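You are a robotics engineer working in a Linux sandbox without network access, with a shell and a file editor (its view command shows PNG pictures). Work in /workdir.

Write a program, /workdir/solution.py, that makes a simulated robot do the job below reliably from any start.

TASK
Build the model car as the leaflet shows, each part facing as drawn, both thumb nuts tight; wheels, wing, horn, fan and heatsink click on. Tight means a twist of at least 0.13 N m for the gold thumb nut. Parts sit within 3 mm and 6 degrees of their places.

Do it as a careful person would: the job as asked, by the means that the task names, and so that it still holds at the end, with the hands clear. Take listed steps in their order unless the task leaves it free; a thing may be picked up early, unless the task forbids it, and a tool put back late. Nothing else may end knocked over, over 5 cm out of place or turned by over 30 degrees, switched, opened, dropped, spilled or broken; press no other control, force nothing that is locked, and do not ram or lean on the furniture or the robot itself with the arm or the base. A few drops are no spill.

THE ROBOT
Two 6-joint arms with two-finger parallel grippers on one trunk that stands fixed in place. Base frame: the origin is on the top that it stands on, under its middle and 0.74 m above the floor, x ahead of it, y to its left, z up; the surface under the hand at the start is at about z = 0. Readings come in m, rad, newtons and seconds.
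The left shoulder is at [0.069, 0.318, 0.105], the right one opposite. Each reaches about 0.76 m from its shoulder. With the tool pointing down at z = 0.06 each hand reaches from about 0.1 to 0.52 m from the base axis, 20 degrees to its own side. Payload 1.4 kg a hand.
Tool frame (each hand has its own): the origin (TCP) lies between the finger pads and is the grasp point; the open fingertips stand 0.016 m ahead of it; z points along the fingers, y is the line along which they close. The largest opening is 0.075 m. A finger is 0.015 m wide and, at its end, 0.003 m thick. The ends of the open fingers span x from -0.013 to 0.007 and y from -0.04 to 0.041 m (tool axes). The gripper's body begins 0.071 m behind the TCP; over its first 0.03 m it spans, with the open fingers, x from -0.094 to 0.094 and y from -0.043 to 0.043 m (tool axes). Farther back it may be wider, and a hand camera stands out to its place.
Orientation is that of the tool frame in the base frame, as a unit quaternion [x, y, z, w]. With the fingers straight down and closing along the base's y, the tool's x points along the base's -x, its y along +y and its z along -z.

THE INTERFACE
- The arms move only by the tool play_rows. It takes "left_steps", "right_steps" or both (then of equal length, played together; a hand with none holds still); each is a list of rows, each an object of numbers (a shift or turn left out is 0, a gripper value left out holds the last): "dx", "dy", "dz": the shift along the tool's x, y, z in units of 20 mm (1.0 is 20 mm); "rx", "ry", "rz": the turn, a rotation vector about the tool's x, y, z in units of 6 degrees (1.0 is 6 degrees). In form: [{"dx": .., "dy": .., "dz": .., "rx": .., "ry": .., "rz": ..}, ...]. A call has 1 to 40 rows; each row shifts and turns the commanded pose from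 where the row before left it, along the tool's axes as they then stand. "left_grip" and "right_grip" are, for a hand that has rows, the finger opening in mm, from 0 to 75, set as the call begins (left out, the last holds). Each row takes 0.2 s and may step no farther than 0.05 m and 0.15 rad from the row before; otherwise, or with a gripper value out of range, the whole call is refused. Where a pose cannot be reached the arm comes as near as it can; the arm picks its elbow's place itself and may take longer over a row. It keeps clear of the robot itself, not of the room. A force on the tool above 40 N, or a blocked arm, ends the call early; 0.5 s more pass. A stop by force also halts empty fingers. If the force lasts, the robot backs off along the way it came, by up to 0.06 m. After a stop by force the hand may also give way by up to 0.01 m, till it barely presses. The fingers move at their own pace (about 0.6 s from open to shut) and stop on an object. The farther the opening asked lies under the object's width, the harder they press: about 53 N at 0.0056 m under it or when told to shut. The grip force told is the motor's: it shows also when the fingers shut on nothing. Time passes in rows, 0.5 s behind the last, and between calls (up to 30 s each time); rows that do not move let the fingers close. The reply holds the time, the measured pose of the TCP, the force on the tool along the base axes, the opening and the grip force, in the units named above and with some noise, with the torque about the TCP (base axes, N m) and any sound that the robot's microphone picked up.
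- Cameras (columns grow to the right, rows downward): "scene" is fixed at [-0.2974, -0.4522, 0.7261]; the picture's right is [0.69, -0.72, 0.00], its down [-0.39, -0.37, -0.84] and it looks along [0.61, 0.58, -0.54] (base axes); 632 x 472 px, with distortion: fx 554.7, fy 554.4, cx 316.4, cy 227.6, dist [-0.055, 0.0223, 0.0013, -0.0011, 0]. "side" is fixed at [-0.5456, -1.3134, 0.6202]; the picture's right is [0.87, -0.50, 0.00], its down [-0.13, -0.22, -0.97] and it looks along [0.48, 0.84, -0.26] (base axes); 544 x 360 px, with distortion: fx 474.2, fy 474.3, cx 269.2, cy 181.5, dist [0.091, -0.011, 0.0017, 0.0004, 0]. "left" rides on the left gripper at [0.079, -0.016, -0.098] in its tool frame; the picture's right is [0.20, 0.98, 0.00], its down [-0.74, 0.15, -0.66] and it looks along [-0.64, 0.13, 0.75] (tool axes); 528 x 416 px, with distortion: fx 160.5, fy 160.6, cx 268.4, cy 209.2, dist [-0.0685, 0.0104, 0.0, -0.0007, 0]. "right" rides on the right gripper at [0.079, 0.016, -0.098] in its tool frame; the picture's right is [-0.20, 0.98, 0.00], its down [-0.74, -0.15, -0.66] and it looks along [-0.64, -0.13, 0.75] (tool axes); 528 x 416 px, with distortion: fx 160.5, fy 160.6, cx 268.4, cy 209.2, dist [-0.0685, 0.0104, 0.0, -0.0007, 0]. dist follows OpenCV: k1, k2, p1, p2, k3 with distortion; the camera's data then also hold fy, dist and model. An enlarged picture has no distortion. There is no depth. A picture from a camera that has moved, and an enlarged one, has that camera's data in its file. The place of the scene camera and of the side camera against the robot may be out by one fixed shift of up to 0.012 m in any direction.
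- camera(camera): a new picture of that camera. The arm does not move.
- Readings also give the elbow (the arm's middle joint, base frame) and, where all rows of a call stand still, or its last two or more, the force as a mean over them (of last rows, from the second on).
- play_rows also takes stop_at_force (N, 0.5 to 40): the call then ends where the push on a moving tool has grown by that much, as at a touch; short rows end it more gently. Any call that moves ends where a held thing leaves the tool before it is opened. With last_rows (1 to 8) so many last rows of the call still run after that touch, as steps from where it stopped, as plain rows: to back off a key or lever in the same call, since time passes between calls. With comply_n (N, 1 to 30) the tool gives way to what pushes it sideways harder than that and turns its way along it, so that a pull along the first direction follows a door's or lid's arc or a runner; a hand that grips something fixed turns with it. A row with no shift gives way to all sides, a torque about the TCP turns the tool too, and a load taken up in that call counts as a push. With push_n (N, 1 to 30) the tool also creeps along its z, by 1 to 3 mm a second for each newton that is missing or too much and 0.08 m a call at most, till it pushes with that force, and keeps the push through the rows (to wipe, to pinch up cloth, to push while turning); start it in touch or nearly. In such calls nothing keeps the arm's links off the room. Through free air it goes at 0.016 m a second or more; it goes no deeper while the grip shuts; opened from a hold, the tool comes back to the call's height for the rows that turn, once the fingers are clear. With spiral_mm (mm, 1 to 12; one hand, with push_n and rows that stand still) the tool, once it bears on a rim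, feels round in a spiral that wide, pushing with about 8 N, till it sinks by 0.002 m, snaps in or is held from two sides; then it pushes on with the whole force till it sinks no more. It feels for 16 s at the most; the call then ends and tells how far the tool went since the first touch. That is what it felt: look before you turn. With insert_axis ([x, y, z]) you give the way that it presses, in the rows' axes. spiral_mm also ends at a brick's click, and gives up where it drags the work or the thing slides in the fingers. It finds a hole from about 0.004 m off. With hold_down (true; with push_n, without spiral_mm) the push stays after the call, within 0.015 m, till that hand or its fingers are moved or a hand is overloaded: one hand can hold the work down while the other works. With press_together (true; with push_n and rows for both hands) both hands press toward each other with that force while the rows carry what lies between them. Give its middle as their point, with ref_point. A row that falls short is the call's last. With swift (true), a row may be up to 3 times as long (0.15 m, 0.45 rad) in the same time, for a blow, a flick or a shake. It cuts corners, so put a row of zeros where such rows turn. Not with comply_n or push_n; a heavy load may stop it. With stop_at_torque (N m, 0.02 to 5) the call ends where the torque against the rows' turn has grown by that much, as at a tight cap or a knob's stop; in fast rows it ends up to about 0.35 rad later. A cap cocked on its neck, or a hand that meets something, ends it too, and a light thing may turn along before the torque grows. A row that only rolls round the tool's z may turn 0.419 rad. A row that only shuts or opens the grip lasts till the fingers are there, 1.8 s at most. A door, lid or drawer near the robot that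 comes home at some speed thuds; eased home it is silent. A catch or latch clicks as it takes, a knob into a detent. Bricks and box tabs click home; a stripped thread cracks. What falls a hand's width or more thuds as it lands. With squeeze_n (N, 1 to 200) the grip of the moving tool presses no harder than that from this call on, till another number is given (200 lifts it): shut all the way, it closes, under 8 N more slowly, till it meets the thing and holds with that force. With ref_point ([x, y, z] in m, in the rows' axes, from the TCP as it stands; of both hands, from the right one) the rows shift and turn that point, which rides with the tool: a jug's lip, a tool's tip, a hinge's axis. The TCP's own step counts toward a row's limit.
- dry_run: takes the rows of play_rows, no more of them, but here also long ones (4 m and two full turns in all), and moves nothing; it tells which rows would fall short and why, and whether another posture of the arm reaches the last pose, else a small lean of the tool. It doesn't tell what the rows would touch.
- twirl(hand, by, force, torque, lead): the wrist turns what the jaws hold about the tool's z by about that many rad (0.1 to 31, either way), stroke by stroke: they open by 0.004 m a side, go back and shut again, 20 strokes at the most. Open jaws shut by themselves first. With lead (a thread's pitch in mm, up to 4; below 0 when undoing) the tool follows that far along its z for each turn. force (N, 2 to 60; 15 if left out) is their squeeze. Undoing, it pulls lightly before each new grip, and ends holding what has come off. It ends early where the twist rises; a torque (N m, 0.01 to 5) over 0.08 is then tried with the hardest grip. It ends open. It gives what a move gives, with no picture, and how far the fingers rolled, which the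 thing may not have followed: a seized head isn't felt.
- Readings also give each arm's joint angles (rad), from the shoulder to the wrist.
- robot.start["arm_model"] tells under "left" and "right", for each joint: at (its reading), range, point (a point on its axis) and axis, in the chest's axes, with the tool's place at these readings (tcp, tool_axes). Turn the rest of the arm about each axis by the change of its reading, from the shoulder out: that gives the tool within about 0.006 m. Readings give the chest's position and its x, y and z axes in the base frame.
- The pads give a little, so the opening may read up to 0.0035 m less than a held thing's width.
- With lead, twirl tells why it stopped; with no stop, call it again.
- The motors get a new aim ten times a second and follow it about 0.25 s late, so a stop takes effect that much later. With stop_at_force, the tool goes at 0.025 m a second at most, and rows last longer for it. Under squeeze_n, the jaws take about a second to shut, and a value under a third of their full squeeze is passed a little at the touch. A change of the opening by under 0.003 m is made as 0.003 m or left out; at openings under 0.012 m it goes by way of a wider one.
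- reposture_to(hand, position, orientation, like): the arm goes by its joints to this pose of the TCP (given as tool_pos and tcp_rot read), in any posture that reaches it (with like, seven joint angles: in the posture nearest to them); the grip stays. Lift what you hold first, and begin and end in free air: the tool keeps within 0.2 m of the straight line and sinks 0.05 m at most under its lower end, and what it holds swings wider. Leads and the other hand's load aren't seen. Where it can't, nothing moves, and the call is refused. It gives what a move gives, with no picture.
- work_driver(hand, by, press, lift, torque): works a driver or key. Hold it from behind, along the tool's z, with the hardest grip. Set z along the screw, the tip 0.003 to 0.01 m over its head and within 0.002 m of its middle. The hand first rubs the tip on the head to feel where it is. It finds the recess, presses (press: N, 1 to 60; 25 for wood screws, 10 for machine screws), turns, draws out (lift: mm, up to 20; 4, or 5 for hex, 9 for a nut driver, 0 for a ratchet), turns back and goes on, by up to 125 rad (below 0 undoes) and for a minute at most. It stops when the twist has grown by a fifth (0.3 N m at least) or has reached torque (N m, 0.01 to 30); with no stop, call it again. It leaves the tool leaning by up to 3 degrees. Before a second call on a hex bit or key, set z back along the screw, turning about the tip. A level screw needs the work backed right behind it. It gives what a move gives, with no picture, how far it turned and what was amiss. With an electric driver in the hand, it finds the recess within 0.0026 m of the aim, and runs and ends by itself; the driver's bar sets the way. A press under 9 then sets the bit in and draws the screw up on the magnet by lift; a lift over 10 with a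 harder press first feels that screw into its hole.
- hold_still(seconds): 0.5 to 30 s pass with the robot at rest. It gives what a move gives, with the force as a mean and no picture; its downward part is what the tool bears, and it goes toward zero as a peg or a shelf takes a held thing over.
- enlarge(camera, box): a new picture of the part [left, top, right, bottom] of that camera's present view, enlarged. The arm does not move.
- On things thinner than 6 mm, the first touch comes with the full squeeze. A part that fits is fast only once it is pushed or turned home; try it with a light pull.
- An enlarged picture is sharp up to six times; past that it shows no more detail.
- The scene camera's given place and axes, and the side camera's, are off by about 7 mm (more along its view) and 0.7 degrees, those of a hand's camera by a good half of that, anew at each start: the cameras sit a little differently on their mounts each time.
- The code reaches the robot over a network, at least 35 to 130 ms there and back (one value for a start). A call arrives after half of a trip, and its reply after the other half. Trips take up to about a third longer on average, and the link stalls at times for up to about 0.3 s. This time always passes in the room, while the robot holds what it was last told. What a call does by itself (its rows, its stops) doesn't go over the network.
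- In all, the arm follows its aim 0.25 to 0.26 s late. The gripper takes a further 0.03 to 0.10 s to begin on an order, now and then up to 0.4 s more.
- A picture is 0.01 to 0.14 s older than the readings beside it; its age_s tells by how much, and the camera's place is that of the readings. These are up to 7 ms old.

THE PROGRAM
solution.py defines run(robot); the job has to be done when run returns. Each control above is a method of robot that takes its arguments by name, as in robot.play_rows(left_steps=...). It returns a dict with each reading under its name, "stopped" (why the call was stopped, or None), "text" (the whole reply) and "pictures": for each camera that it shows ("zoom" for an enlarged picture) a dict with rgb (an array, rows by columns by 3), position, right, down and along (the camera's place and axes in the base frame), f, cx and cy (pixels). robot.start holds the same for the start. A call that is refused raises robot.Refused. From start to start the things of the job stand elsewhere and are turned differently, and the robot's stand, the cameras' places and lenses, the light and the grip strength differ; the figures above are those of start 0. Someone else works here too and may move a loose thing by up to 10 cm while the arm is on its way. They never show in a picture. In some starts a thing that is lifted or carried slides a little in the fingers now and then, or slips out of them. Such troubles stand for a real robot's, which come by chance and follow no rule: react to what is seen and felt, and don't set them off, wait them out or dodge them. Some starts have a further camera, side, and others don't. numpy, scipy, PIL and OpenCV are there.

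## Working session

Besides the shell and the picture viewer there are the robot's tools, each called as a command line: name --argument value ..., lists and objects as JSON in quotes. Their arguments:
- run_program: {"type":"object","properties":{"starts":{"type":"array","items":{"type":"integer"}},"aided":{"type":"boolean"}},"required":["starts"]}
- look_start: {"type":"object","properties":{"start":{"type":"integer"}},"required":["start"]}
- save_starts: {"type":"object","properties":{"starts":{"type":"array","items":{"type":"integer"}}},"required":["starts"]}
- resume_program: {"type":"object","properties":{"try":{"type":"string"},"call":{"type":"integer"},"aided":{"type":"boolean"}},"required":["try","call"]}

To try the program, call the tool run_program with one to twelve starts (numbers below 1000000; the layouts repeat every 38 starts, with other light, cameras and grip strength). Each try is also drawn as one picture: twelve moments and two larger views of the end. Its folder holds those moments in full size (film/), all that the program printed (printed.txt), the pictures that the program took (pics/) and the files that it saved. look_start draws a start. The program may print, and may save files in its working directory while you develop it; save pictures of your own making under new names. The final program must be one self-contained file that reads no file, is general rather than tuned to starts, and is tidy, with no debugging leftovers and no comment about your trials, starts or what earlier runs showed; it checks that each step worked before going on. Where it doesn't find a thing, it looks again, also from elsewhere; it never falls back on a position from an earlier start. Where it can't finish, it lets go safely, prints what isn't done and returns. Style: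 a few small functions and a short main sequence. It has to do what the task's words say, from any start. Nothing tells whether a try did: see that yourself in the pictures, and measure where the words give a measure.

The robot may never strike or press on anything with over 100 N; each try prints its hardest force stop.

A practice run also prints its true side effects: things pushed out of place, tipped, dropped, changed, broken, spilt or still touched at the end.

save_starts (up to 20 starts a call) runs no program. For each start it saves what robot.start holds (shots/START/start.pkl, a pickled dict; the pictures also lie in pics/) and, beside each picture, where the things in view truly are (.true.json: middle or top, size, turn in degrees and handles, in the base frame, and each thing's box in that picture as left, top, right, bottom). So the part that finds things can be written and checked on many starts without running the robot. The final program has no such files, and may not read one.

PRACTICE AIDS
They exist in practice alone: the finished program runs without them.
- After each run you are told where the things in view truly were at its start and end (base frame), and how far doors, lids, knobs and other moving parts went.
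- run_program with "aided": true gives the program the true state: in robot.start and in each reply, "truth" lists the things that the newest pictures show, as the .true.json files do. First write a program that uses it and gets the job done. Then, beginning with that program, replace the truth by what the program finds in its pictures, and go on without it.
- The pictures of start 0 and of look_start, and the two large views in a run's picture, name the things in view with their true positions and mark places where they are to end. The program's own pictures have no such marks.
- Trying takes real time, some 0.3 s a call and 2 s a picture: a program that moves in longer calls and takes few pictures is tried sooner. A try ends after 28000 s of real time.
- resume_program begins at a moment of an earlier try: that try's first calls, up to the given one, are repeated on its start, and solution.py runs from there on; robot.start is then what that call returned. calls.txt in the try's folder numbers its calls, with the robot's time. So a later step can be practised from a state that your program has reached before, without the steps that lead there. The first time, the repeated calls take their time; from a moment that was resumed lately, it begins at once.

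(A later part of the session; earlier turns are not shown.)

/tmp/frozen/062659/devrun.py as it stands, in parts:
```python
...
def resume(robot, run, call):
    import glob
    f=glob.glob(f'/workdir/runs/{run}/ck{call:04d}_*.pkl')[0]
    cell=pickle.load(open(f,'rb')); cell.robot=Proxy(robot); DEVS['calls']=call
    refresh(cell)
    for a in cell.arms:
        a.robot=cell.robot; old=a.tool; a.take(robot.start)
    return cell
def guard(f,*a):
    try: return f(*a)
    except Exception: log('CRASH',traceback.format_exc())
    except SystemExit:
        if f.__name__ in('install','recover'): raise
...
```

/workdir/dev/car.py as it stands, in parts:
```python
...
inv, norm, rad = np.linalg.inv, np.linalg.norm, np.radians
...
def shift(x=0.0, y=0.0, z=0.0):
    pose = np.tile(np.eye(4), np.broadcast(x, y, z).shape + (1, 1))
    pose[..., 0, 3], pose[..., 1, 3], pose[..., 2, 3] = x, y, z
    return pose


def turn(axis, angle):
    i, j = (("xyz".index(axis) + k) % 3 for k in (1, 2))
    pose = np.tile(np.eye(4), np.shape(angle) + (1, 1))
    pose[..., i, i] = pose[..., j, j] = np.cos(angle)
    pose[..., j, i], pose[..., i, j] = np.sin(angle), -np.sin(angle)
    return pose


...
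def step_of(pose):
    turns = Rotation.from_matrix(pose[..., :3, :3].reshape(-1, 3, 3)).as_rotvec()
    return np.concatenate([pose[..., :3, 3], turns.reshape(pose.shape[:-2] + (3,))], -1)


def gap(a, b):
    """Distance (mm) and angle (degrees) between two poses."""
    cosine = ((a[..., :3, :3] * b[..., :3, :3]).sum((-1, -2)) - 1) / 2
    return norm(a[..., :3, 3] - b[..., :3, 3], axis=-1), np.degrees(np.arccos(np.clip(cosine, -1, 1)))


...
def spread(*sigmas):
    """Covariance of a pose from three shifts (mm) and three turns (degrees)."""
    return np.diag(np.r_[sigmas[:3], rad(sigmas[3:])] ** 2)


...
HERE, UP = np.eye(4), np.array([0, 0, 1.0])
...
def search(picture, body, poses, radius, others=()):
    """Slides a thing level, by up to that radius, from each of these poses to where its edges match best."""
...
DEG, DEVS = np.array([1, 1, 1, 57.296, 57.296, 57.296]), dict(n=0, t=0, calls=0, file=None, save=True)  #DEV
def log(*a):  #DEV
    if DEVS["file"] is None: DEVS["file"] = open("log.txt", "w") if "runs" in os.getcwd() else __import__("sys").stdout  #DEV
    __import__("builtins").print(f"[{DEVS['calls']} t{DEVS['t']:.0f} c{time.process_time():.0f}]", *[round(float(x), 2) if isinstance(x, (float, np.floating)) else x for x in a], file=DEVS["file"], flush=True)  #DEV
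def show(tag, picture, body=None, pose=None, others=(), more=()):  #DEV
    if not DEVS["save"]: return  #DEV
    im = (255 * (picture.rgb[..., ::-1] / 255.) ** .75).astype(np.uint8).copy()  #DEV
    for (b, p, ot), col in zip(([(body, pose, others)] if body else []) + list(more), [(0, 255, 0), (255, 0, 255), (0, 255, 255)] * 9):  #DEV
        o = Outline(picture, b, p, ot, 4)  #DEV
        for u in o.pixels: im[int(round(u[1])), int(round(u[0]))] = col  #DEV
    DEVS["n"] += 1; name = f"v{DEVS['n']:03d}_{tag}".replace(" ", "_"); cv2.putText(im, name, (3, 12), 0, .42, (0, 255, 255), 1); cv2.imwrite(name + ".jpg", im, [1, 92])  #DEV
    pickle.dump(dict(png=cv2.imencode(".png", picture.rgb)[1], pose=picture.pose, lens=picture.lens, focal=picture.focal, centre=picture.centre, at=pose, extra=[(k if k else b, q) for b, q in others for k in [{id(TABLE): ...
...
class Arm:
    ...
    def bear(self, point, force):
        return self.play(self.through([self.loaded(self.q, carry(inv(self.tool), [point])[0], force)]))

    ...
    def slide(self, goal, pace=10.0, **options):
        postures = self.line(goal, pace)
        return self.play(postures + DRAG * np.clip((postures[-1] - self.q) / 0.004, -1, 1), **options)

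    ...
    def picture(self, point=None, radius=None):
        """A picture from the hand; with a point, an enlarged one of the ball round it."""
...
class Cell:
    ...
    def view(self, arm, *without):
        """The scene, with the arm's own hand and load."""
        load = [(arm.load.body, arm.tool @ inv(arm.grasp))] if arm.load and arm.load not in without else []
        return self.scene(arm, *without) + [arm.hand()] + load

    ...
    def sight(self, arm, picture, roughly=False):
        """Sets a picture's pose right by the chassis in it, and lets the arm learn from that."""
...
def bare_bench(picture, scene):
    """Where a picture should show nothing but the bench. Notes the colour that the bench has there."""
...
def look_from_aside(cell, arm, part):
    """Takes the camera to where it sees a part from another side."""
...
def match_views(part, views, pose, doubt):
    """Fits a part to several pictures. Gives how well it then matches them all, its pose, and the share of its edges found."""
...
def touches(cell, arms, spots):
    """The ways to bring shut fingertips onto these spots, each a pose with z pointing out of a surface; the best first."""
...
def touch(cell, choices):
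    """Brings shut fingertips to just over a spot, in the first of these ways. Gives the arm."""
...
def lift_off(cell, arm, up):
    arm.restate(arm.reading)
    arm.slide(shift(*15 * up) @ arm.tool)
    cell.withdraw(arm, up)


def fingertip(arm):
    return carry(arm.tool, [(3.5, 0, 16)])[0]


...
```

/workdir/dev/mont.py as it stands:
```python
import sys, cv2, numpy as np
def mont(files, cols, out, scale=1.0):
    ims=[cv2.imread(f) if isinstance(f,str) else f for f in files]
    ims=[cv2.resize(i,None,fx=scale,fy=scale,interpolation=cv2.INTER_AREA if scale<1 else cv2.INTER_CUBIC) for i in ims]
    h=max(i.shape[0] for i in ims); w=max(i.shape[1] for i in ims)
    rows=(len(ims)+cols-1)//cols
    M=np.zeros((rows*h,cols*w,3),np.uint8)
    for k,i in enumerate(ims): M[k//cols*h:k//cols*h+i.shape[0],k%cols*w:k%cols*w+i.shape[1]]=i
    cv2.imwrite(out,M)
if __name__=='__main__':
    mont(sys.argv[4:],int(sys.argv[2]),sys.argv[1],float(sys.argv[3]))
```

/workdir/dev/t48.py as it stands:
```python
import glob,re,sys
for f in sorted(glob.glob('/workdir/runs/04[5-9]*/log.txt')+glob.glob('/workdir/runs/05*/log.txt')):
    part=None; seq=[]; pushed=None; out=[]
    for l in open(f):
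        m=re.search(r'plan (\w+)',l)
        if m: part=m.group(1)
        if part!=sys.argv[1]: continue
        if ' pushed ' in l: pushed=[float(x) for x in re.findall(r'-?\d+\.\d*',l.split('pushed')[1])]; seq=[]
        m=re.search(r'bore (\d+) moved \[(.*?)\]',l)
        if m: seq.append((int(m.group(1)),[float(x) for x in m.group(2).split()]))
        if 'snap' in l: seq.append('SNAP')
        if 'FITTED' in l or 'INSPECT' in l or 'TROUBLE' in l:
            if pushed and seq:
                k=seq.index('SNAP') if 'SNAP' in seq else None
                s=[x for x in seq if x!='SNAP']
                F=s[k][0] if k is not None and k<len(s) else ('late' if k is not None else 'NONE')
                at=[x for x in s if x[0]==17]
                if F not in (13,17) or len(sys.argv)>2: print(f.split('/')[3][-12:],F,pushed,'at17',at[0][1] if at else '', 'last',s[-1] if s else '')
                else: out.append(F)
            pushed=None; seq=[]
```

```bash
cd /workdir; X="suspect\|\] view \|sight \|direct \|CMP\|settle\|slid?\|ease" N=50 W=140 dev/at 050_start244 603 800
```

```text
[603] FITTED horn
[603] plan heatsink right total 4.21 seat way [0. 0. 38.] width 29.2 tilt 24.0 skew 0.0 cost 4.21
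[610] look heatsink [0.54 0.54 0.48] [1.91 -1.43 -0.44 -0.37 0.05 -0.11] at [12.36 -425.33 -0.44 -0.38 -0.06 32.48]
[616] look heatsink [0.57 0.58 0.49] [0.24 0.43 0.08 0.21 0.14 0.21] at [12.34 -424.84 -0.36 -0.21 0.14 32.68]
[626] gripped 28.2 of 29.2 opening 53.2 [-0.03 0.53 -0.11]
[628] in hand 0.58 [1.19 -0.04 -0.13 -0.31 -2.15 0.22]
[631] in hand 0.63 [-0.27 0. -0.32 -0.05 0.73 0.06]
[634] in hand 0.68 [0.21 -0.01 -0.08 -0.05 0.27 0.01]
[638] aligned [-0.43 -0.07 9.07 0.08 0.02 0.17]
[639] entering [0.44 0.13 5.29 0.05 -0.09 0.08]
[641] bore 5 moved [-0.28 -0.41 -0.25] 0.27 F [1.3, 0.1, 5.8]
[643] in hand 0.63 [-0.18 0.04 -0.17 -0.06 0.54 -0.07]
[643] pushed [-0.33 -0.97 4.75 -0.09 0.44 0.21]
[644] bore 7 moved [-0.47 -0.33 -1.26] 0.29 F [0.9, 1.5, 5.4]
[645] bore 10 moved [-0.99 -0.51 -1.85] 0.36 F [0.9, -0.2, 10.3]
[648] in hand 0.66 [-0.15 -0.01 0.11 -0.03 0.28 -0.03]
[648] pushed [-0.18 -1.27 4.41 -0.13 0.3 0.36]
[649] bore 7 moved [-1.28 0.92 -0.97] 0.26 F [1.5, -0.8, 5.9]
[650] bore 13 moved [-2.17 1.32 -1.91] 0.44 F [0.1, -1.2, 13.3]
[651] bore 17 moved [-2.66 1.54 -2.46] 0.57 F [0.4, -4.7, 16.1]
[652] bore 21 moved [-3.1 2.48 -2.71] 0.6 F [-0.4, -5.1, 18.3]
[658] INSPECT heatsink [0.33 0.38 0.59 0.57] 0.74 [0.42 -1.11 2.41 -1.37 0.7 0.24]
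[658] touch left [-25. 80. 33.] 15.0 8.13
[668] touch right [2. -126. 87.3] 15.0 4.13
[677] bore 7 moved [-0.51 -0.47 -1.96] 0.34 F [-0.8, -0.7, 5.6]
[678] bore 13 moved [-0.54 -1.08 -2.25] 0.36 F [0.4, 0.1, 13.4]
[679] bore 17 moved [-0.83 -1.14 -2.8 ] 0.64 F [0.3, 0.8, 16.0]
[680] bore 21 moved [-0.85 -1.39 -3.67] 0.9 F [0.3, 0.9, 20.6]
[681] bore 25 moved [-1.83 -2.27 -5.46] 1.21 F [-1.1, -0.2, 24.6]
[682] bore 29 moved [-1.99 -2.66 -10.34] 1.89 F [1.2, 0.6, 28.5]
[683] NOTE right stopped in row 2 (right hand): the arm was blocked (hand on something outside) F [1.3, -0.3, 1.2]
[683] bore 33 moved [1.51 1.75 1.05] 0.61 F [1.3, -0.3, 1.2]
[694] INSPECT heatsink [0. 0. 0. 0.] 0.0 [0.42 -1.11 2.41 -1.37 0.7 0.24]
[697] INSPECT heatsink [0.67 0.65 0.67 0.65] 0.66 [1.44 0.3 0.77 1.02 0.47 0.52]
[697] touch left [-25. 80. 33.] 15.0 7.81
[705] touch right [2. -126. 87.3] 15.0 3.82
[714] bore 7 moved [-0.37 -0.64 -0.6 ] 0.19 F [0.0, 0.3, 6.6]
[715] bore 13 moved [-0.73 -0.63 -1.34] 0.33 F [1.6, 1.2, 12.5]
[716] bore 17 moved [-1.02 -1.03 -2.47] 0.53 F [1.2, 0.5, 18.2]
[717] bore 21 moved [-2.26 -1.65 -4.12] 0.99 F [1.9, 0.7, 22.2]
[718] bore 25 moved [-2.49 -2.31 -5.59] 1.4 F [1.2, 1.1, 25.1]
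[719] bore 29 moved [-2.79 -2.21 -9.73] 1.9 F [1.7, 1.5, 29.5]
[720] NOTE right stopped in row 2 (right hand): the arm was blocked (hand on something outside) F [2.1, 0.1, 2.3]
[720] bore 33 moved [0.68 1.89 1.25] 0.6 F [2.1, 0.1, 2.3]
[731] INSPECT heatsink [0. 0. 0. 0.] 0.0 [1.44 0.3 0.77 1.02 0.47 0.52]
[734] INSPECT heatsink [0.73 0.72 0.74 0.64] 0.76 [0.6 -1.15 3.36 -4.86 0.39 0.16]
[734] touch left [-25. 80. 33.] 15.0 8.35
[742] touch right [2. -126. 87.3] 15.0 4.36
[750] bore 7 moved [-0.1 -0.76 -1.21] 0.2 F [1.8, 0.7, 8.2]
[751] bore 13 moved [-0.48 -0.56 -2.14] 0.6 F [3.0, 1.5, 13.3]
```

```bash
cd /workdir; X="suspect\|\] view \|sight \|direct \|CMP\|settle\|slid?\|ease\|in hand" N=12 W=140 dev/at 050_start244 752 800; echo; X="suspect\|\] view \|sight \|direct \|CMP\|settle\|slid?\|ease\|in hand" N=48 W=140 dev/at 050_start249 530 712; echo;  X="suspect\|\] view \|sight \|direct \|CMP\|settle\|slid?\|ease\|in hand" N=30 W=140 dev/at 050_start246 715 800 | grep -A22 pushed | tail -16
```

```text
[752] bore 17 moved [-0.66 -0.74 -2.71] 0.9 F [-1.7, -1.1, 15.0]
[753] bore 21 moved [-1.15 -0.81 -3.37] 1.16 F [-1.1, -1.3, 19.6]
[754] bore 25 moved [-2.22 -1.85 -5.01] 1.71 F [-2.9, -1.4, 21.6]
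[755] bore 29 moved [-2.13 -2.31 -10.16] 2.28 F [0.6, 1.2, 27.6]
[756] NOTE right stopped in row 2 (right hand): the arm was blocked (hand on something outside) F [1.4, 0.1, 1.9]
[756] bore 33 moved [1.51 2.43 0.96] 0.35 F [1.4, 0.1, 1.9]
[767] INSPECT heatsink [0. 0. 0. 0.] 0.0 [0.6 -1.15 3.36 -4.86 0.39 0.16]
[770] INSPECT heatsink [0.67 0.68 0.64 0.51] 0.68 [0.88 -0.03 3.15 -7.84 0.27 0.2 ]
[770] touch left [-25. 80. 33.] 15.0 8.37
[778] touch right [2. -126. 87.3] 15.0 4.38
[786] bore 7 moved [-3.17 -3.58 -11.95] 2.28 F [-0.4, -0.6, 3.0]
[796] INSPECT heatsink [0. 0. 0. 0.] 0.0 [0.88 -0.03 3.15 -7.84 0.27 0.2 ]

[539] aligned [0.21 -0.03 8.42 0.02 0.09 -0.03]
[540] entering [0.52 0.1 6.39 0.05 0.04 0.08]
[542] bore 5 moved [-0.3 0.39 -0.96] 0.18 F [-3.4, -2.8, 1.9]
[544] pushed [0.42 -0.32 3.4 0.24 0.03 -0.12]
[545] bore 7 moved [0.45 1.65 -1.43] 0.49 F [-2.1, -2.3, 4.6]
[546] bore 13 moved [1.16 3.1 -2.48] 0.86 F [-0.1, -3.1, 11.2]
[547] bore 17 moved [1.27 3.79 -3.52] 1.06 F [-1.9, -5.4, 14.3]
[548] bore 21 moved [1.24 4.74 -5.04] 1.29 F [-1.5, -6.5, 17.6]
[554] INSPECT heatsink [0.89 0.9 0.9 0.89] 0.86 [0.8 1.75 1.12 -3.48 0.37 -2.21]
[554] touch left [0. 140. 33.] 15.0 7.33
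[564] touch right [2. -126. 87.3] 15.0 3.29
[573] bore 7 moved [-0.34 -0.12 -0.6 ] 0.29 F [1.1, 0.2, 6.0]
[574] bore 13 moved [-0.64 -0.23 -1.89] 0.32 F [-0.3, 0.1, 10.3]
[575] bore 17 moved [-0.85 -0.46 -2.73] 0.51 F [-1.8, -0.4, 16.3]
[576] bore 21 moved [-0.72 -0.26 -3.33] 0.49 F [1.6, 1.0, 20.4]
[577] bore 25 moved [-2.15 -0.75 -5.64] 0.77 F [0.5, 1.1, 23.7]
[578] bore 29 moved [-2.02 -0.87 -9.33] 1.12 F [-2.6, -0.1, 25.6]
[579] bore 33 moved [-2.16 -0.76 -10.71] 1.15 F [-0.5, 1.7, 32.4]
[580] bore 36 moved [-2.91 -1.03 -11.43] 1.09 F [-5.0, 0.0, 33.1]
[591] INSPECT heatsink [0. 0. 0. 0.] 0.0 [0.8 1.75 1.12 -3.48 0.37 -2.21]
[594] INSPECT heatsink [0.59 0.61 0.62 0.57] 0.69 [1.23 -0.39 2.67 -4.82 0.2 -1.55]
[594] touch left [0. 140. 33.] 15.0 7.62
[602] touch right [2. -126. 87.3] 15.0 3.58
[611] bore 7 moved [-0.17 -0.06 -0.94] 0.2 F [1.3, -0.1, 5.9]
[612] bore 13 moved [-0.31 -0.11 -2.5 ] 0.28 F [-1.6, -0.3, 11.1]
[613] bore 17 moved [-0.48 -0.18 -2.88] 0.37 F [0.1, 0.0, 16.5]
[614] bore 21 moved [-0.8 0.08 -3.75] 0.41 F [-1.5, -0.3, 18.8]
[615] bore 25 moved [-1.77 -0.26 -5.66] 0.69 F [-2.0, 0.3, 22.5]
[616] bore 29 moved [-2. -0.34 -9.12] 1.2 F [-0.4, 1.2, 26.3]
[617] bore 33 moved [-2.11 -0.38 -10.8 ] 1.43 F [-1.2, -0.6, 30.9]
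[618] bore 36 moved [-2.18 -0.4 -11.32] 1.37 F [-0.5, -0.1, 35.1]
[629] INSPECT heatsink [0. 0. 0. 0.] 0.0 [1.23 -0.39 2.67 -4.82 0.2 -1.55]
[632] INSPECT heatsink [0.7 0.56 0.54 0.49] 0.85 [0.81 -0.44 3.66 -7.99 0.14 -1.81]
[632] touch left [0. 140. 33.] 15.0 7.94
[640] touch right [2. -126. 87.3] 15.0 3.9
[647] bore 7 moved [-0.46 0.18 -1.16] 0.19 F [-1.9, 0.6, 4.7]
[648] bore 13 moved [-0.52 0.18 -2.05] 0.19 F [1.2, 0.0, 12.5]
[649] bore 17 moved [-0.93 0.01 -3.41] 0.16 F [0.4, -0.3, 16.7]
[650] bore 21 moved [-0.75 0.06 -3.97] 0.22 F [-0.4, 0.5, 20.3]
[651] bore 25 moved [-1.74 -0.62 -5.6 ] 0.31 F [-1.5, -0.8, 22.5]
[652] bore 29 moved [-2.21 -0.78 -9.45] 1.04 F [0.2, 0.4, 25.5]
[653] bore 33 moved [-1.98 -1.07 -10.89] 0.98 F [-4.2, 0.3, 29.4]
[654] bore 36 moved [-1.77 -1.04 -11.21] 0.97 F [0.4, 0.2, 35.3]
[665] INSPECT heatsink [0. 0. 0. 0.] 0.0 [0.81 -0.44 3.66 -7.99 0.14 -1.81]
[668] INSPECT heatsink [0.73 0.61 0.6 0.61] 0.8 [0.21 -0.32 3.6 -7.61 0.46 -1.88]
[668] touch left [0. 140. 33.] 15.0 7.93
[680] touch right [2. -126. 87.3] 15.0 3.88
[688] bore 7 moved [-0.47 -0.18 -0.95] 0.46 F [-1.6, -0.6, 4.7]

[726] bore 7 moved [-0.27 2.29 -1.42] 0.57 F [0.1, -0.5, 8.0]
[727] NOTE right None ['head pan, tilt: [-0.01, 1.028]'] F [-1.0, -3.7, 10.9]
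[727] bore 13 moved [-0.54 4.16 -1.92] 1.1 F [-1.0, -3.7, 10.9]
[728] NOTE right None ['head pan, tilt: [-0.01, 1.028]'] F [-1.7, -5.2, 15.1]
[728] bore 17 moved [-0.93 4.88 -2.63] 1.37 F [-1.7, -5.2, 15.1]
[729] NOTE right None ['head pan, tilt: [-0.01, 1.028]'] F [-0.2, -5.4, 18.8]
[729] bore 21 moved [-1.2 5.07 -3.83] 1.48 F [-0.2, -5.4, 18.8]
[730] NOTE right None ['head pan, tilt: [-0.01, 1.028]'] F [2.0, -0.6, 9.7]
[731] NOTE right None ['head pan, tilt: [-0.01, 1.028]'] F [6.4, 3.5, 6.6]
[732] NOTE right None ['head pan, tilt: [-0.01, 1.028]'] F [-0.9, -1.2, 4.1]
[734] NOTE right None ['head pan, tilt: [-0.01, 1.028]'] F [-3.8, -3.5, -2.2]
[735] INSPECT heatsink [0.86 0.83 0.82 0.82] 0.83 [0.07 1.4 1.2 0.58 -0.61 0.12]
[735] touch left [0. 140. 33.] 15.0 7.44
[736] NOTE right None ['head pan, tilt: [-0.01, 1.028]'] F [-0.7, -2.3, -4.8]
[738] NOTE left None ['head pan, tilt: [-0.01, 1.028]'] F [-5.8, 4.1, -1.0]
[740] NOTE left None ['head pan, tilt: [-0.01, 1.028]'] F [1.0, 0.2, 0.9]
```

```bash
cd /workdir; python3 dev/mont.py /tmp/a.png 4 0.95 $(ls runs/050_start244/*seated_heatsink.jpg | sed -n '1p;3p;5p;7p') $(ls runs/050_start249/*seated_heatsink.jpg | sed -n '1,4p')
```

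```text
(no output)
```

View /tmp/a.png

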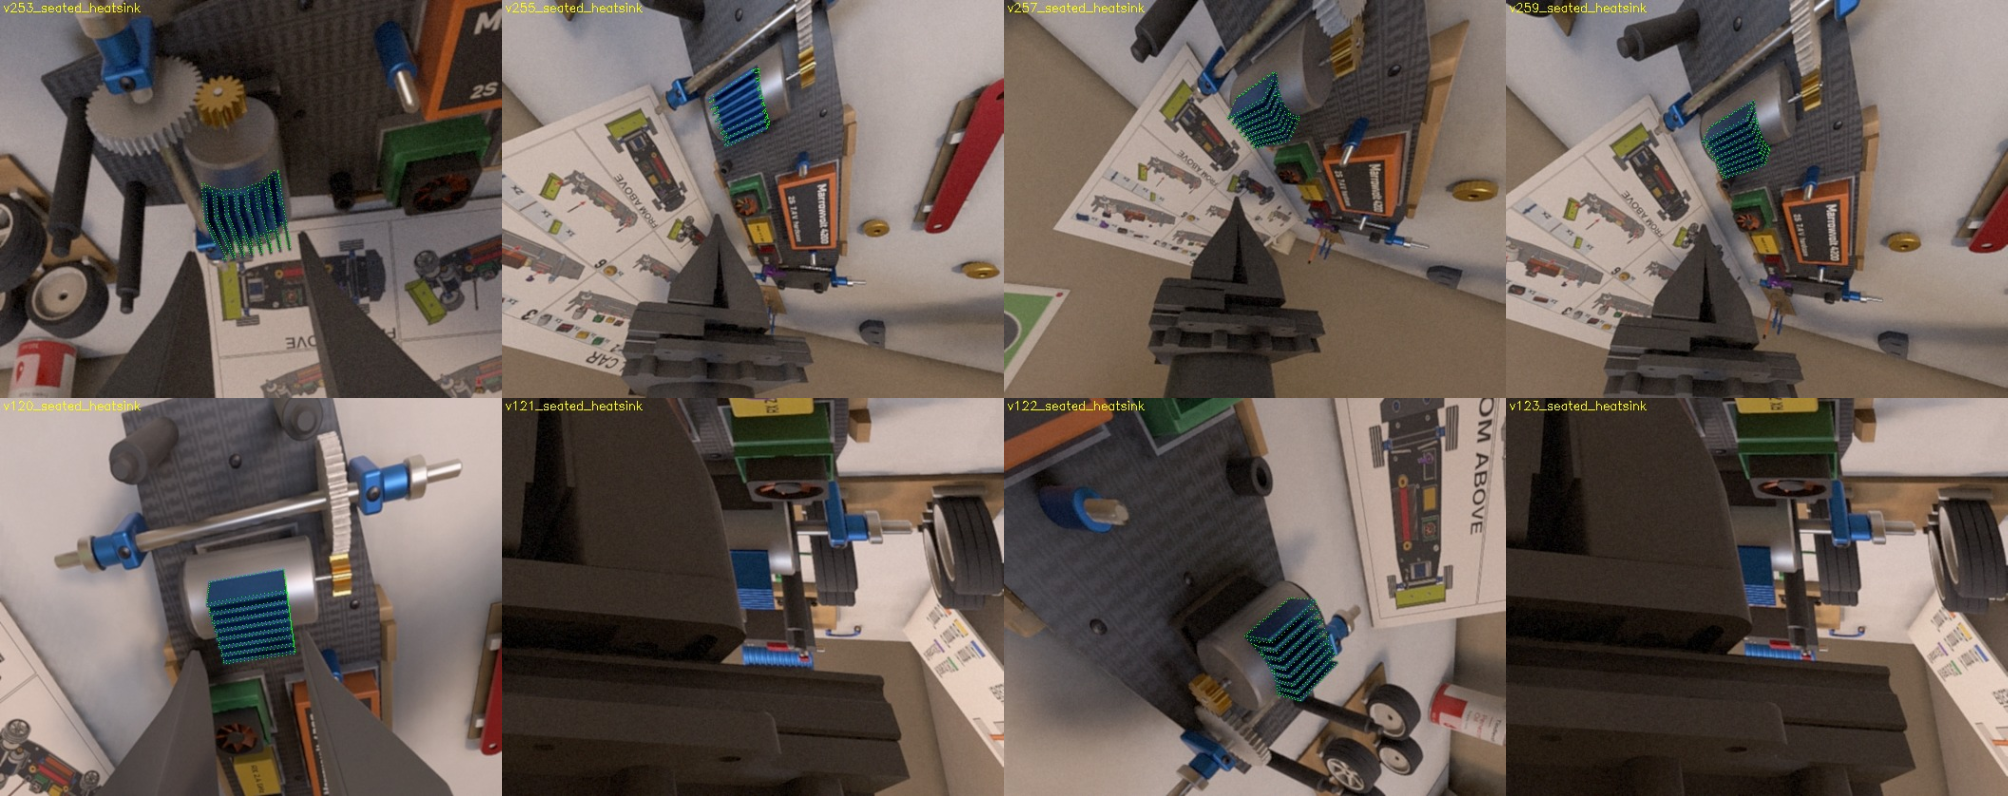

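```bash
cd /workdir; cat > dev/t49.py <<'E'
import glob,re,sys
for f in sorted(glob.glob('/workdir/runs/04[0-9]*/log.txt')+glob.glob('/workdir/runs/05*/log.txt')):
    last=None; F=None; snap=False; poked=False; out=[]
    def flush():
        if last and poked: out.append(f'{last}->{"SNAP"+str(snap) if snap else "no"+str(F)}')
    for l in open(f):
        if 'INSPECT' in l or 'FITTED' in l or ' plan ' in l or 'GIVEUP' in l:
            flush(); poked=False; snap=False; last=None
            if 'INSPECT '+sys.argv[1] in l:
                v=[float(x) for x in re.findall(r'-?\d+\.\d*',l.split('[')[-1])]; last='(%.1f %.1f %.1f|%.0f %.0f %.0f)'%tuple(v[:6]) if len(v)>=6 else None
        m=re.search(r'bore (\d+) moved',l)
        if m:
            poked=True; F=int(m.group(1))
            if snap is True: snap=F
        if 'snap' in l and not snap: snap=True
    if out: print(f.split('/')[3].replace('start',''),*out[:4])
E
for p in heatsink fan horn wing; do echo == $p; python3 dev/t49.py $p | cut -c1-190 | tail -26; done; python3 dev/t48.py heatsink all | cut -c1-130 | tail -22
```

```text
== heatsink
042_79 (0.5 0.8 1.1|1 -0 1)->SNAP17
050_244 (0.4 -1.1 2.4|-1 1 0)->no33 (1.4 0.3 0.8|1 0 1)->no33 (0.6 -1.1 3.4|-5 0 0)->no33 (0.9 -0.0 3.1|-8 0 0)->no7
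050_246 (0.1 1.4 1.2|1 -1 0)->SNAP17
050_249 (0.8 1.8 1.1|-3 0 -2)->no36 (1.2 -0.4 2.7|-5 0 -2)->no36 (0.8 -0.4 3.7|-8 0 -2)->no36 (0.2 -0.3 3.6|-8 0 -2)->no36
== fan
045_115 (-0.8 -0.2 1.0|-0 -0 0)->no25 (-0.3 0.0 0.5|0 -1 -1)->no21 (-0.4 0.1 0.6|1 -1 -1)->no21 (-0.4 0.0 0.4|0 -1 -1)->no25
045_128 (-0.8 1.2 0.5|-0 -0 -1)->SNAP17
046_135 (-0.6 0.5 1.0|-0 -0 0)->SNAP21
== horn
050_241 (1.0 0.8 0.1|1 0 0)->no36 (1.1 -0.6 0.2|-0 -0 -1)->no36 (1.2 -0.5 0.2|-0 -0 -1)->no36 (1.2 -0.4 0.1|-0 -0 -0)->no36
== wing
046_136 (0.2 0.6 1.2|-3 -1 -0)->SNAP21
046_137 (0.6 -0.7 1.3|-1 -1 1)->SNAP21
046_138 (0.3 -0.6 1.7|-1 -0 1)->SNAP21
046_139 (-0.3 -1.0 2.6|-2 -0 -1)->SNAP21
046_140 (0.5 -0.8 2.7|-1 0 0)->SNAP21
046_141 (-0.4 -0.5 2.7|-1 -0 -0)->SNAP21
046_142 (0.9 1.2 1.4|-2 -1 -1)->SNAP21
046_143 (0.6 -0.1 1.1|2 -1 -0)->SNAP21
046_144 (0.4 -0.6 2.4|-1 0 0)->SNAP21
049_228 (0.4 -0.6 2.8|-1 0 1)->SNAP21
049_230 (0.3 -0.7 1.6|-1 -0 1)->SNAP21
049_231 (0.3 -0.8 1.6|-1 -0 1)->SNAP21
049_233 (0.4 -0.7 2.9|-1 0 0)->SNAP21
049_234 (0.4 0.5 1.4|-0 -1 -1)->SNAP25
049_235 (0.5 -0.8 1.5|-1 -0 1)->SNAP21
049_236 (0.6 1.0 0.9|-3 -0 0)->no17 (0.2 0.5 2.1|-2 0 0)->no13 (0.4 -0.5 1.8|-6 -1 0)->no17 (-0.3 -0.4 1.8|-1 -0 0)->no17
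049_239 (1.6 -0.5 1.0|5 -2 -2)->SNAP21
050_240 (0.4 -0.6 2.9|-1 0 0)->SNAP21
050_241 (-0.5 0.7 0.7|-2 1 0)->SNAP21
050_243 (0.2 -0.6 2.5|-0 0 0)->SNAP21
050_245 (-0.1 -0.6 3.2|-2 0 0)->SNAP21
050_246 (0.4 -0.6 2.1|-1 -0 1)->SNAP21
050_247 (-0.2 -0.7 2.0|-2 1 -1)->SNAP21
050_249 (0.4 -0.7 2.0|-1 -0 1)->SNAP21
050_250 (0.4 0.7 1.1|-3 -1 -0)->SNAP21
050_251 (0.6 -0.8 1.3|-1 -1 1)->SNAP21
046_start143 17 [-0.21, 0.11, 2.6, 0.11, -0.09, -0.04] at17 [-1.45, 3.16, -3.12] last (17, [-1.45, 3.16, -3.12])
046_start145 21 [-0.07, -0.36, 2.66, -0.14, 0.4, 0.2] at17 [-1.68, 0.31, -3.02] last (21, [-1.2, 0.39, -4.13])
049_start229 21 [0.22, -0.01, 2.64, -0.23, 0.38, 0.12] at17 [-0.71, 3.24, -3.32] last (21, [-0.78, 3.58, -4.51])
049_start230 17 [-0.77, -0.03, 2.88, -0.07, 0.56, 0.09] at17 [-1.16, 2.49, -3.12] last (17, [-1.16, 2.49, -3.12])
049_start231 21 [0.37, 0.13, 1.38, 0.33, -0.4, -0.39] at17 [-1.05, 4.86, -3.12] last (21, [-1.22, 5.44, -4.41])
049_start232 17 [-0.14, 0.23, 2.47, 0.44, 0.64, -0.36] at17 [-1.53, 3.55, -2.86] last (17, [-1.53, 3.55, -2.86])
049_start233 21 [-0.47, -0.26, 2.46, -0.04, -0.03, -0.17] at17 [0.72, 2.09, -2.35] last (21, [1.13, 2.28, -3.84])
049_start234 21 [0.16, -0.06, 2.73, 0.16, 0.25, 0.14] at17 [-0.45, 3.18, -3.83] last (21, [-0.84, 3.66, -5.46])
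049_start235 17 [-0.28, 0.03, 2.76, -0.14, 0.51, 0.07] at17 [-1.22, 2.81, -2.9] last (17, [-1.22, 2.81, -2.9])
049_start237 17 [-0.16, 0.63, 2.45, -0.11, -0.16, -0.22] at17 [-1.74, 1.98, -3.78] last (17, [-1.74, 1.98, -3.78])
049_start239 17 [-0.78, 0.42, 2.41, -0.03, 0.24, -0.09] at17 [2.13, 2.02, -4.23] last (17, [2.13, 2.02, -4.23])
050_start240 17 [0.43, -0.03, 2.53, 0.08, 0.32, 0.01] at17 [0.48, 2.55, -2.76] last (17, [0.48, 2.55, -2.76])
050_start241 17 [-0.26, 0.03, 2.52, 0.0, 0.3, 0.12] at17 [-1.38, 3.69, -3.35] last (17, [-1.38, 3.69, -3.35])
050_start243 17 [0.04, -0.29, 2.84, -0.13, 0.61, -0.06] at17 [-1.09, 2.89, -3.25] last (17, [-1.09, 2.89, -3.25])
050_start244 NONE [-0.18, -1.27, 4.41, -0.13, 0.3, 0.36] at17 [-2.66, 1.54, -2.46] last (21, [-3.1, 2.48, -2.71])
050_start245 17 [-0.35, 0.2, 2.34, 0.19, 0.28, 0.01] at17 [-2.01, 3.67, -3.84] last (17, [-2.01, 3.67, -3.84])
050_start246 NONE [0.35, 0.28, 1.37, 0.28, -0.36, -0.15] at17 [-0.93, 4.88, -2.63] last (21, [-1.2, 5.07, -3.83])
050_start247 21 [-0.34, -0.03, 3.04, -0.16, 0.24, 0.08] at17 [0.47, 3.85, -2.8] last (21, [0.46, 3.53, -4.29])
050_start248 17 [-0.17, 0.02, 2.55, -0.1, 0.03, -0.05] at17 [-2.6, 2.83, -3.22] last (17, [-2.6, 2.83, -3.22])
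050_start249 NONE [0.42, -0.32, 3.4, 0.24, 0.03, -0.12] at17 [1.27, 3.79, -3.52] last (21, [1.24, 4.74, -5.04])
050_start250 17 [-0.15, 0.1, 2.46, -0.07, -0.04, -0.04] at17 [-1.33, 3.05, -3.77] last (17, [-1.33, 3.05, -3.77])
050_start251 17 [-0.54, -0.11, 2.72, 0.14, 0.21, -0.14] at17 [-1.96, 2.89, -3.73] last (17, [-1.96, 2.89, -3.73])
```

```bash
cd /workdir; ls runs/050_start249/ck*heatsink* runs/050_start241/ck*horn* | tr '\n' ' '; cat dev/res; cat > solution.py <<'E'
import sys; sys.path.insert(0,'/workdir/dev')
from devrun import *
def survey3(cell,arm,parts,n=3):
    views=[]
    for k in range(n):
        look_from_aside(cell,arm,parts[0]); pic=arm.picture(parts[0].middle,60); cell.sight(arm,pic); views.append(pic)
    for p in parts:
        vs=[(v,cell.view(arm,p)[:5]+[(q.body,q.pose) for q in cell.parts if q.placed and q is not p]) for v in views]
        for v in vs: bare_bench(*v)
        _,pose,share=match_views(p,vs*2,p.pose,spread(1,1,1.5,2,2,2)); log('MULTI',p.name,share,step_of(inv(p.seat)@min(pose@p.folds,key=lambda f:gap(f,p.seat)[1]))*DEG)
        for v in vs: show('multi',v[0],p.body,pose,v[1])
def go(robot):
    cell=resume(robot,'050_start241',821); part=cell.parts[6]; arm=cell.busy
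    survey3(cell,arm,[part,cell.parts[0]])
    spot=part.seat@shift(z=11)
    for down,side in (5,3),(10,6),(18,8):
        arm=touch(cell,touches(cell,cell.arms,[spot])); arm.slide(shift(z=-5)@arm.tool,3); start=arm.tool; q=arm.q.copy(); tip=fingertip(arm)
        arm.bear(tip,-down*UP)
        for a in 180,90,0,270,180:
            d=turn('z',rad(a))[:3,0]; arm.bear(fingertip(arm),-down*UP+side*d); log('wiggle',down,a,(arm.tool-start)[:3,3],arm.snapped)
            if arm.snapped: break
        arm.bear(fingertip(arm),-4*UP); lift_off(cell,arm,UP); survey3(cell,arm,[part,cell.parts[0]])
        if arm.snapped: break
def run(robot): guard(go,robot)
E
```

```text
runs/050_start241/ck0492_over_horn.pkl runs/050_start241/ck0599_over_horn.pkl runs/050_start241/ck0713_hard_horn.pkl runs/050_start241/ck0777_over_horn.pkl runs/050_start241/ck0821_placed_horn.pkl runs/050_start241/ck1147_done_horn.pkl runs/050_start249/ck0531_over_heatsink.pkl runs/050_start249/ck0553_placed_heatsink.pkl runs/050_start249/ck1115_done_heatsink.pkl #!/bin/bash
# res run tag from to : writes a solution.py that resumes at a checkpoint; prints try and call
d=$(ls -d /workdir/runs/*$1* | tail -1); f=$(ls $d/ck*$2*.pkl | tail -${N:-1} | head -1); n=$((10#$(basename $f | cut -c3-6)))
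cat > /workdir/solution.py <<F
import sys; sys.path.insert(0,'/workdir/dev')
from devrun import *
def go(robot):
    cell=resume(robot,'$(basename $d)',$n)
    $3
def run(robot): guard(go,robot)
F
echo $(basename $d) $n
```

resume_program --try "050_start241" --call 821 --aided true

```text
start 241: the program ran to its end; ended at 1025 s after 85 calls; force stops 0; side effects: none; picture: runs/052_start241/film.png
truly, at the start (base frame, m): car motor middle [0.191, -0.083, 0.022], turned -110.0 degrees; steering servo middle [0.489, 0.367, 0.017], turned 63.0 degrees; yellow receiver middle [0.173, 0.598, 0.009], turned 143.0 degrees; green speed controller middle [0.234, 0.64, 0.012], turned -86.0 degrees; hardcase battery middle [0.135, 0.166, 0.012], turned -175.0 degrees; battery strap middle [0.245, 0.28, 0.012], turned -90.0 degrees; front bumper middle [0.32, 0.533, 0.008], turned 112.0 degrees; body post middle [0.475, 0.64, 0.04], turned -90.0 degrees; body post middle [0.475, 0.59, 0.04], turned -90.0 degrees; aerial tube middle [0.474, 0.537, 0.061], turned -90.0 degrees; motor heatsink middle [0.474, -0.166, 0.009], turned 66.0 degrees; steering horn middle [0.302, 0.153, 0.006], turned -115.0 degrees; cooling fan middle [0.323, 0.719, 0.006], turned -38.0 degrees; gold thumb nut middle [0.488, 0.472, 0.007], turned -34.0 degrees; rear wing middle [0.267, 0.006, 0.011], turned 75.0 degrees; car wheel middle [0.44, -0.011, 0.034], turned -90.0 degrees
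truly, at the end (base frame, m): car motor middle [0.384, 0.154, 0.055], turned -90.0 degrees; steering servo middle [0.425, 0.348, 0.048], turned -90.0 degrees; yellow receiver middle [0.421, 0.294, 0.042], turned 90.0 degrees; green speed controller middle [0.421, 0.238, 0.045], turned -90.0 degrees; hardcase battery middle [0.362, 0.273, 0.045], turned 90.0 degrees; battery strap middle [0.244, 0.28, 0.012], turned -90.0 degrees; front bumper middle [0.32, 0.533, 0.008], turned 112.0 degrees; body post middle [0.475, 0.64, 0.04], turned -90.0 degrees; body post middle [0.475, 0.59, 0.04], turned -90.0 degrees; aerial tube middle [0.474, 0.537, 0.061], turned -90.0 degrees; motor heatsink middle [0.474, -0.166, 0.009], turned 66.0 degrees; steering horn middle [0.439, 0.358, 0.061], turned -90.0 degrees; cooling fan middle [0.421, 0.238, 0.059], turned -90.0 degrees; gold thumb nut middle [0.48, 0.467, 0.007], turned -136.0 degrees; gold thumb nut middle [0.147, 0.036, 0.007], turned -134.0 degrees; rear wing middle [0.267, 0.006, 0.011], turned 75.0 degrees
```

```bash
cd /workdir; d=$(ls -d runs/052*); grep -v "sight\|head pan" $d/log.txt | cut -c1-150 | head -50
```

```text
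[830 t936 c3] MULTI horn 0.72 [ 0.42  0.62  1.08  0.68 -0.83  0.41]
[830 t936 c4] MULTI servo 0.69 [ 1.01  0.48  0.04  0.54 -1.7   0.45]
[830 t936 c5]   touch left [31. 78. 72.] 15.0 2.12
[838 t946 c5] wiggle 5 180 [-9.14 -1.04 -0.87] False
[839 t947 c5] wiggle 5 90 [-3.45  4.72 -2.16] False
[840 t948 c5] wiggle 5 0 [15.66  4.05 -2.4 ] False
[841 t949 c5] wiggle 5 270 [15.41 -2.34 -7.98] False
[842 t950 c5] wiggle 5 180 [ 14.87  -1.74 -10.32] False
[855 t963 c6] MULTI horn 0.11 [ 3.04  2.15 -2.1  -1.23 -0.16 -3.23]
[855 t963 c7] MULTI servo 0.36 [-0.25 -2.08  0.27 -2.16  2.65  0.25]
[855 t963 c7]   touch left [31. 78. 72.] 15.0 2.12
[863 t974 c8] wiggle 10 180 [-56.77  -4.28 -34.97] False
[864 t975 c8] wiggle 10 90 [-52.47   4.87 -39.53] False
[865 t976 c8] wiggle 10 0 [-51.09   3.6  -39.85] False
[866 t978 c8] wiggle 10 270 [-52.     1.42 -39.82] False
[867 t979 c8] wiggle 10 180 [-54.83   2.19 -39.21] False
[880 t993 c9] MULTI horn 0.19 [-0.29  5.35 -1.91 -5.35  2.55 -5.82]
[880 t993 c10] MULTI servo 0.26 [ 0.43  5.54  0.14 10.25  1.35  3.4 ]
[880 t993 c10]   touch left [31. 78. 72.] 15.0 2.12
[889 t1005 c11] wiggle 18 180 [-38.    -4.05 -38.88] False
[890 t1006 c11] wiggle 18 90 [-35.29  -1.42 -40.43] False
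[891 t1007 c11] wiggle 18 0 [-34.19  -4.1  -40.53] False
[892 t1009 c11] wiggle 18 270 [-34.68  -6.57 -40.09] False
[893 t1010 c11] wiggle 18 180 [-39.81  -4.6  -41.03] False
[906 t1024 c12] MULTI horn 0.12 [ 2.19  3.47 -0.27 -1.03 -1.4   1.98]
[906 t1024 c13] MULTI servo 0.42 [ 0.06 -1.86  0.18 -0.19  3.04  0.27]
```

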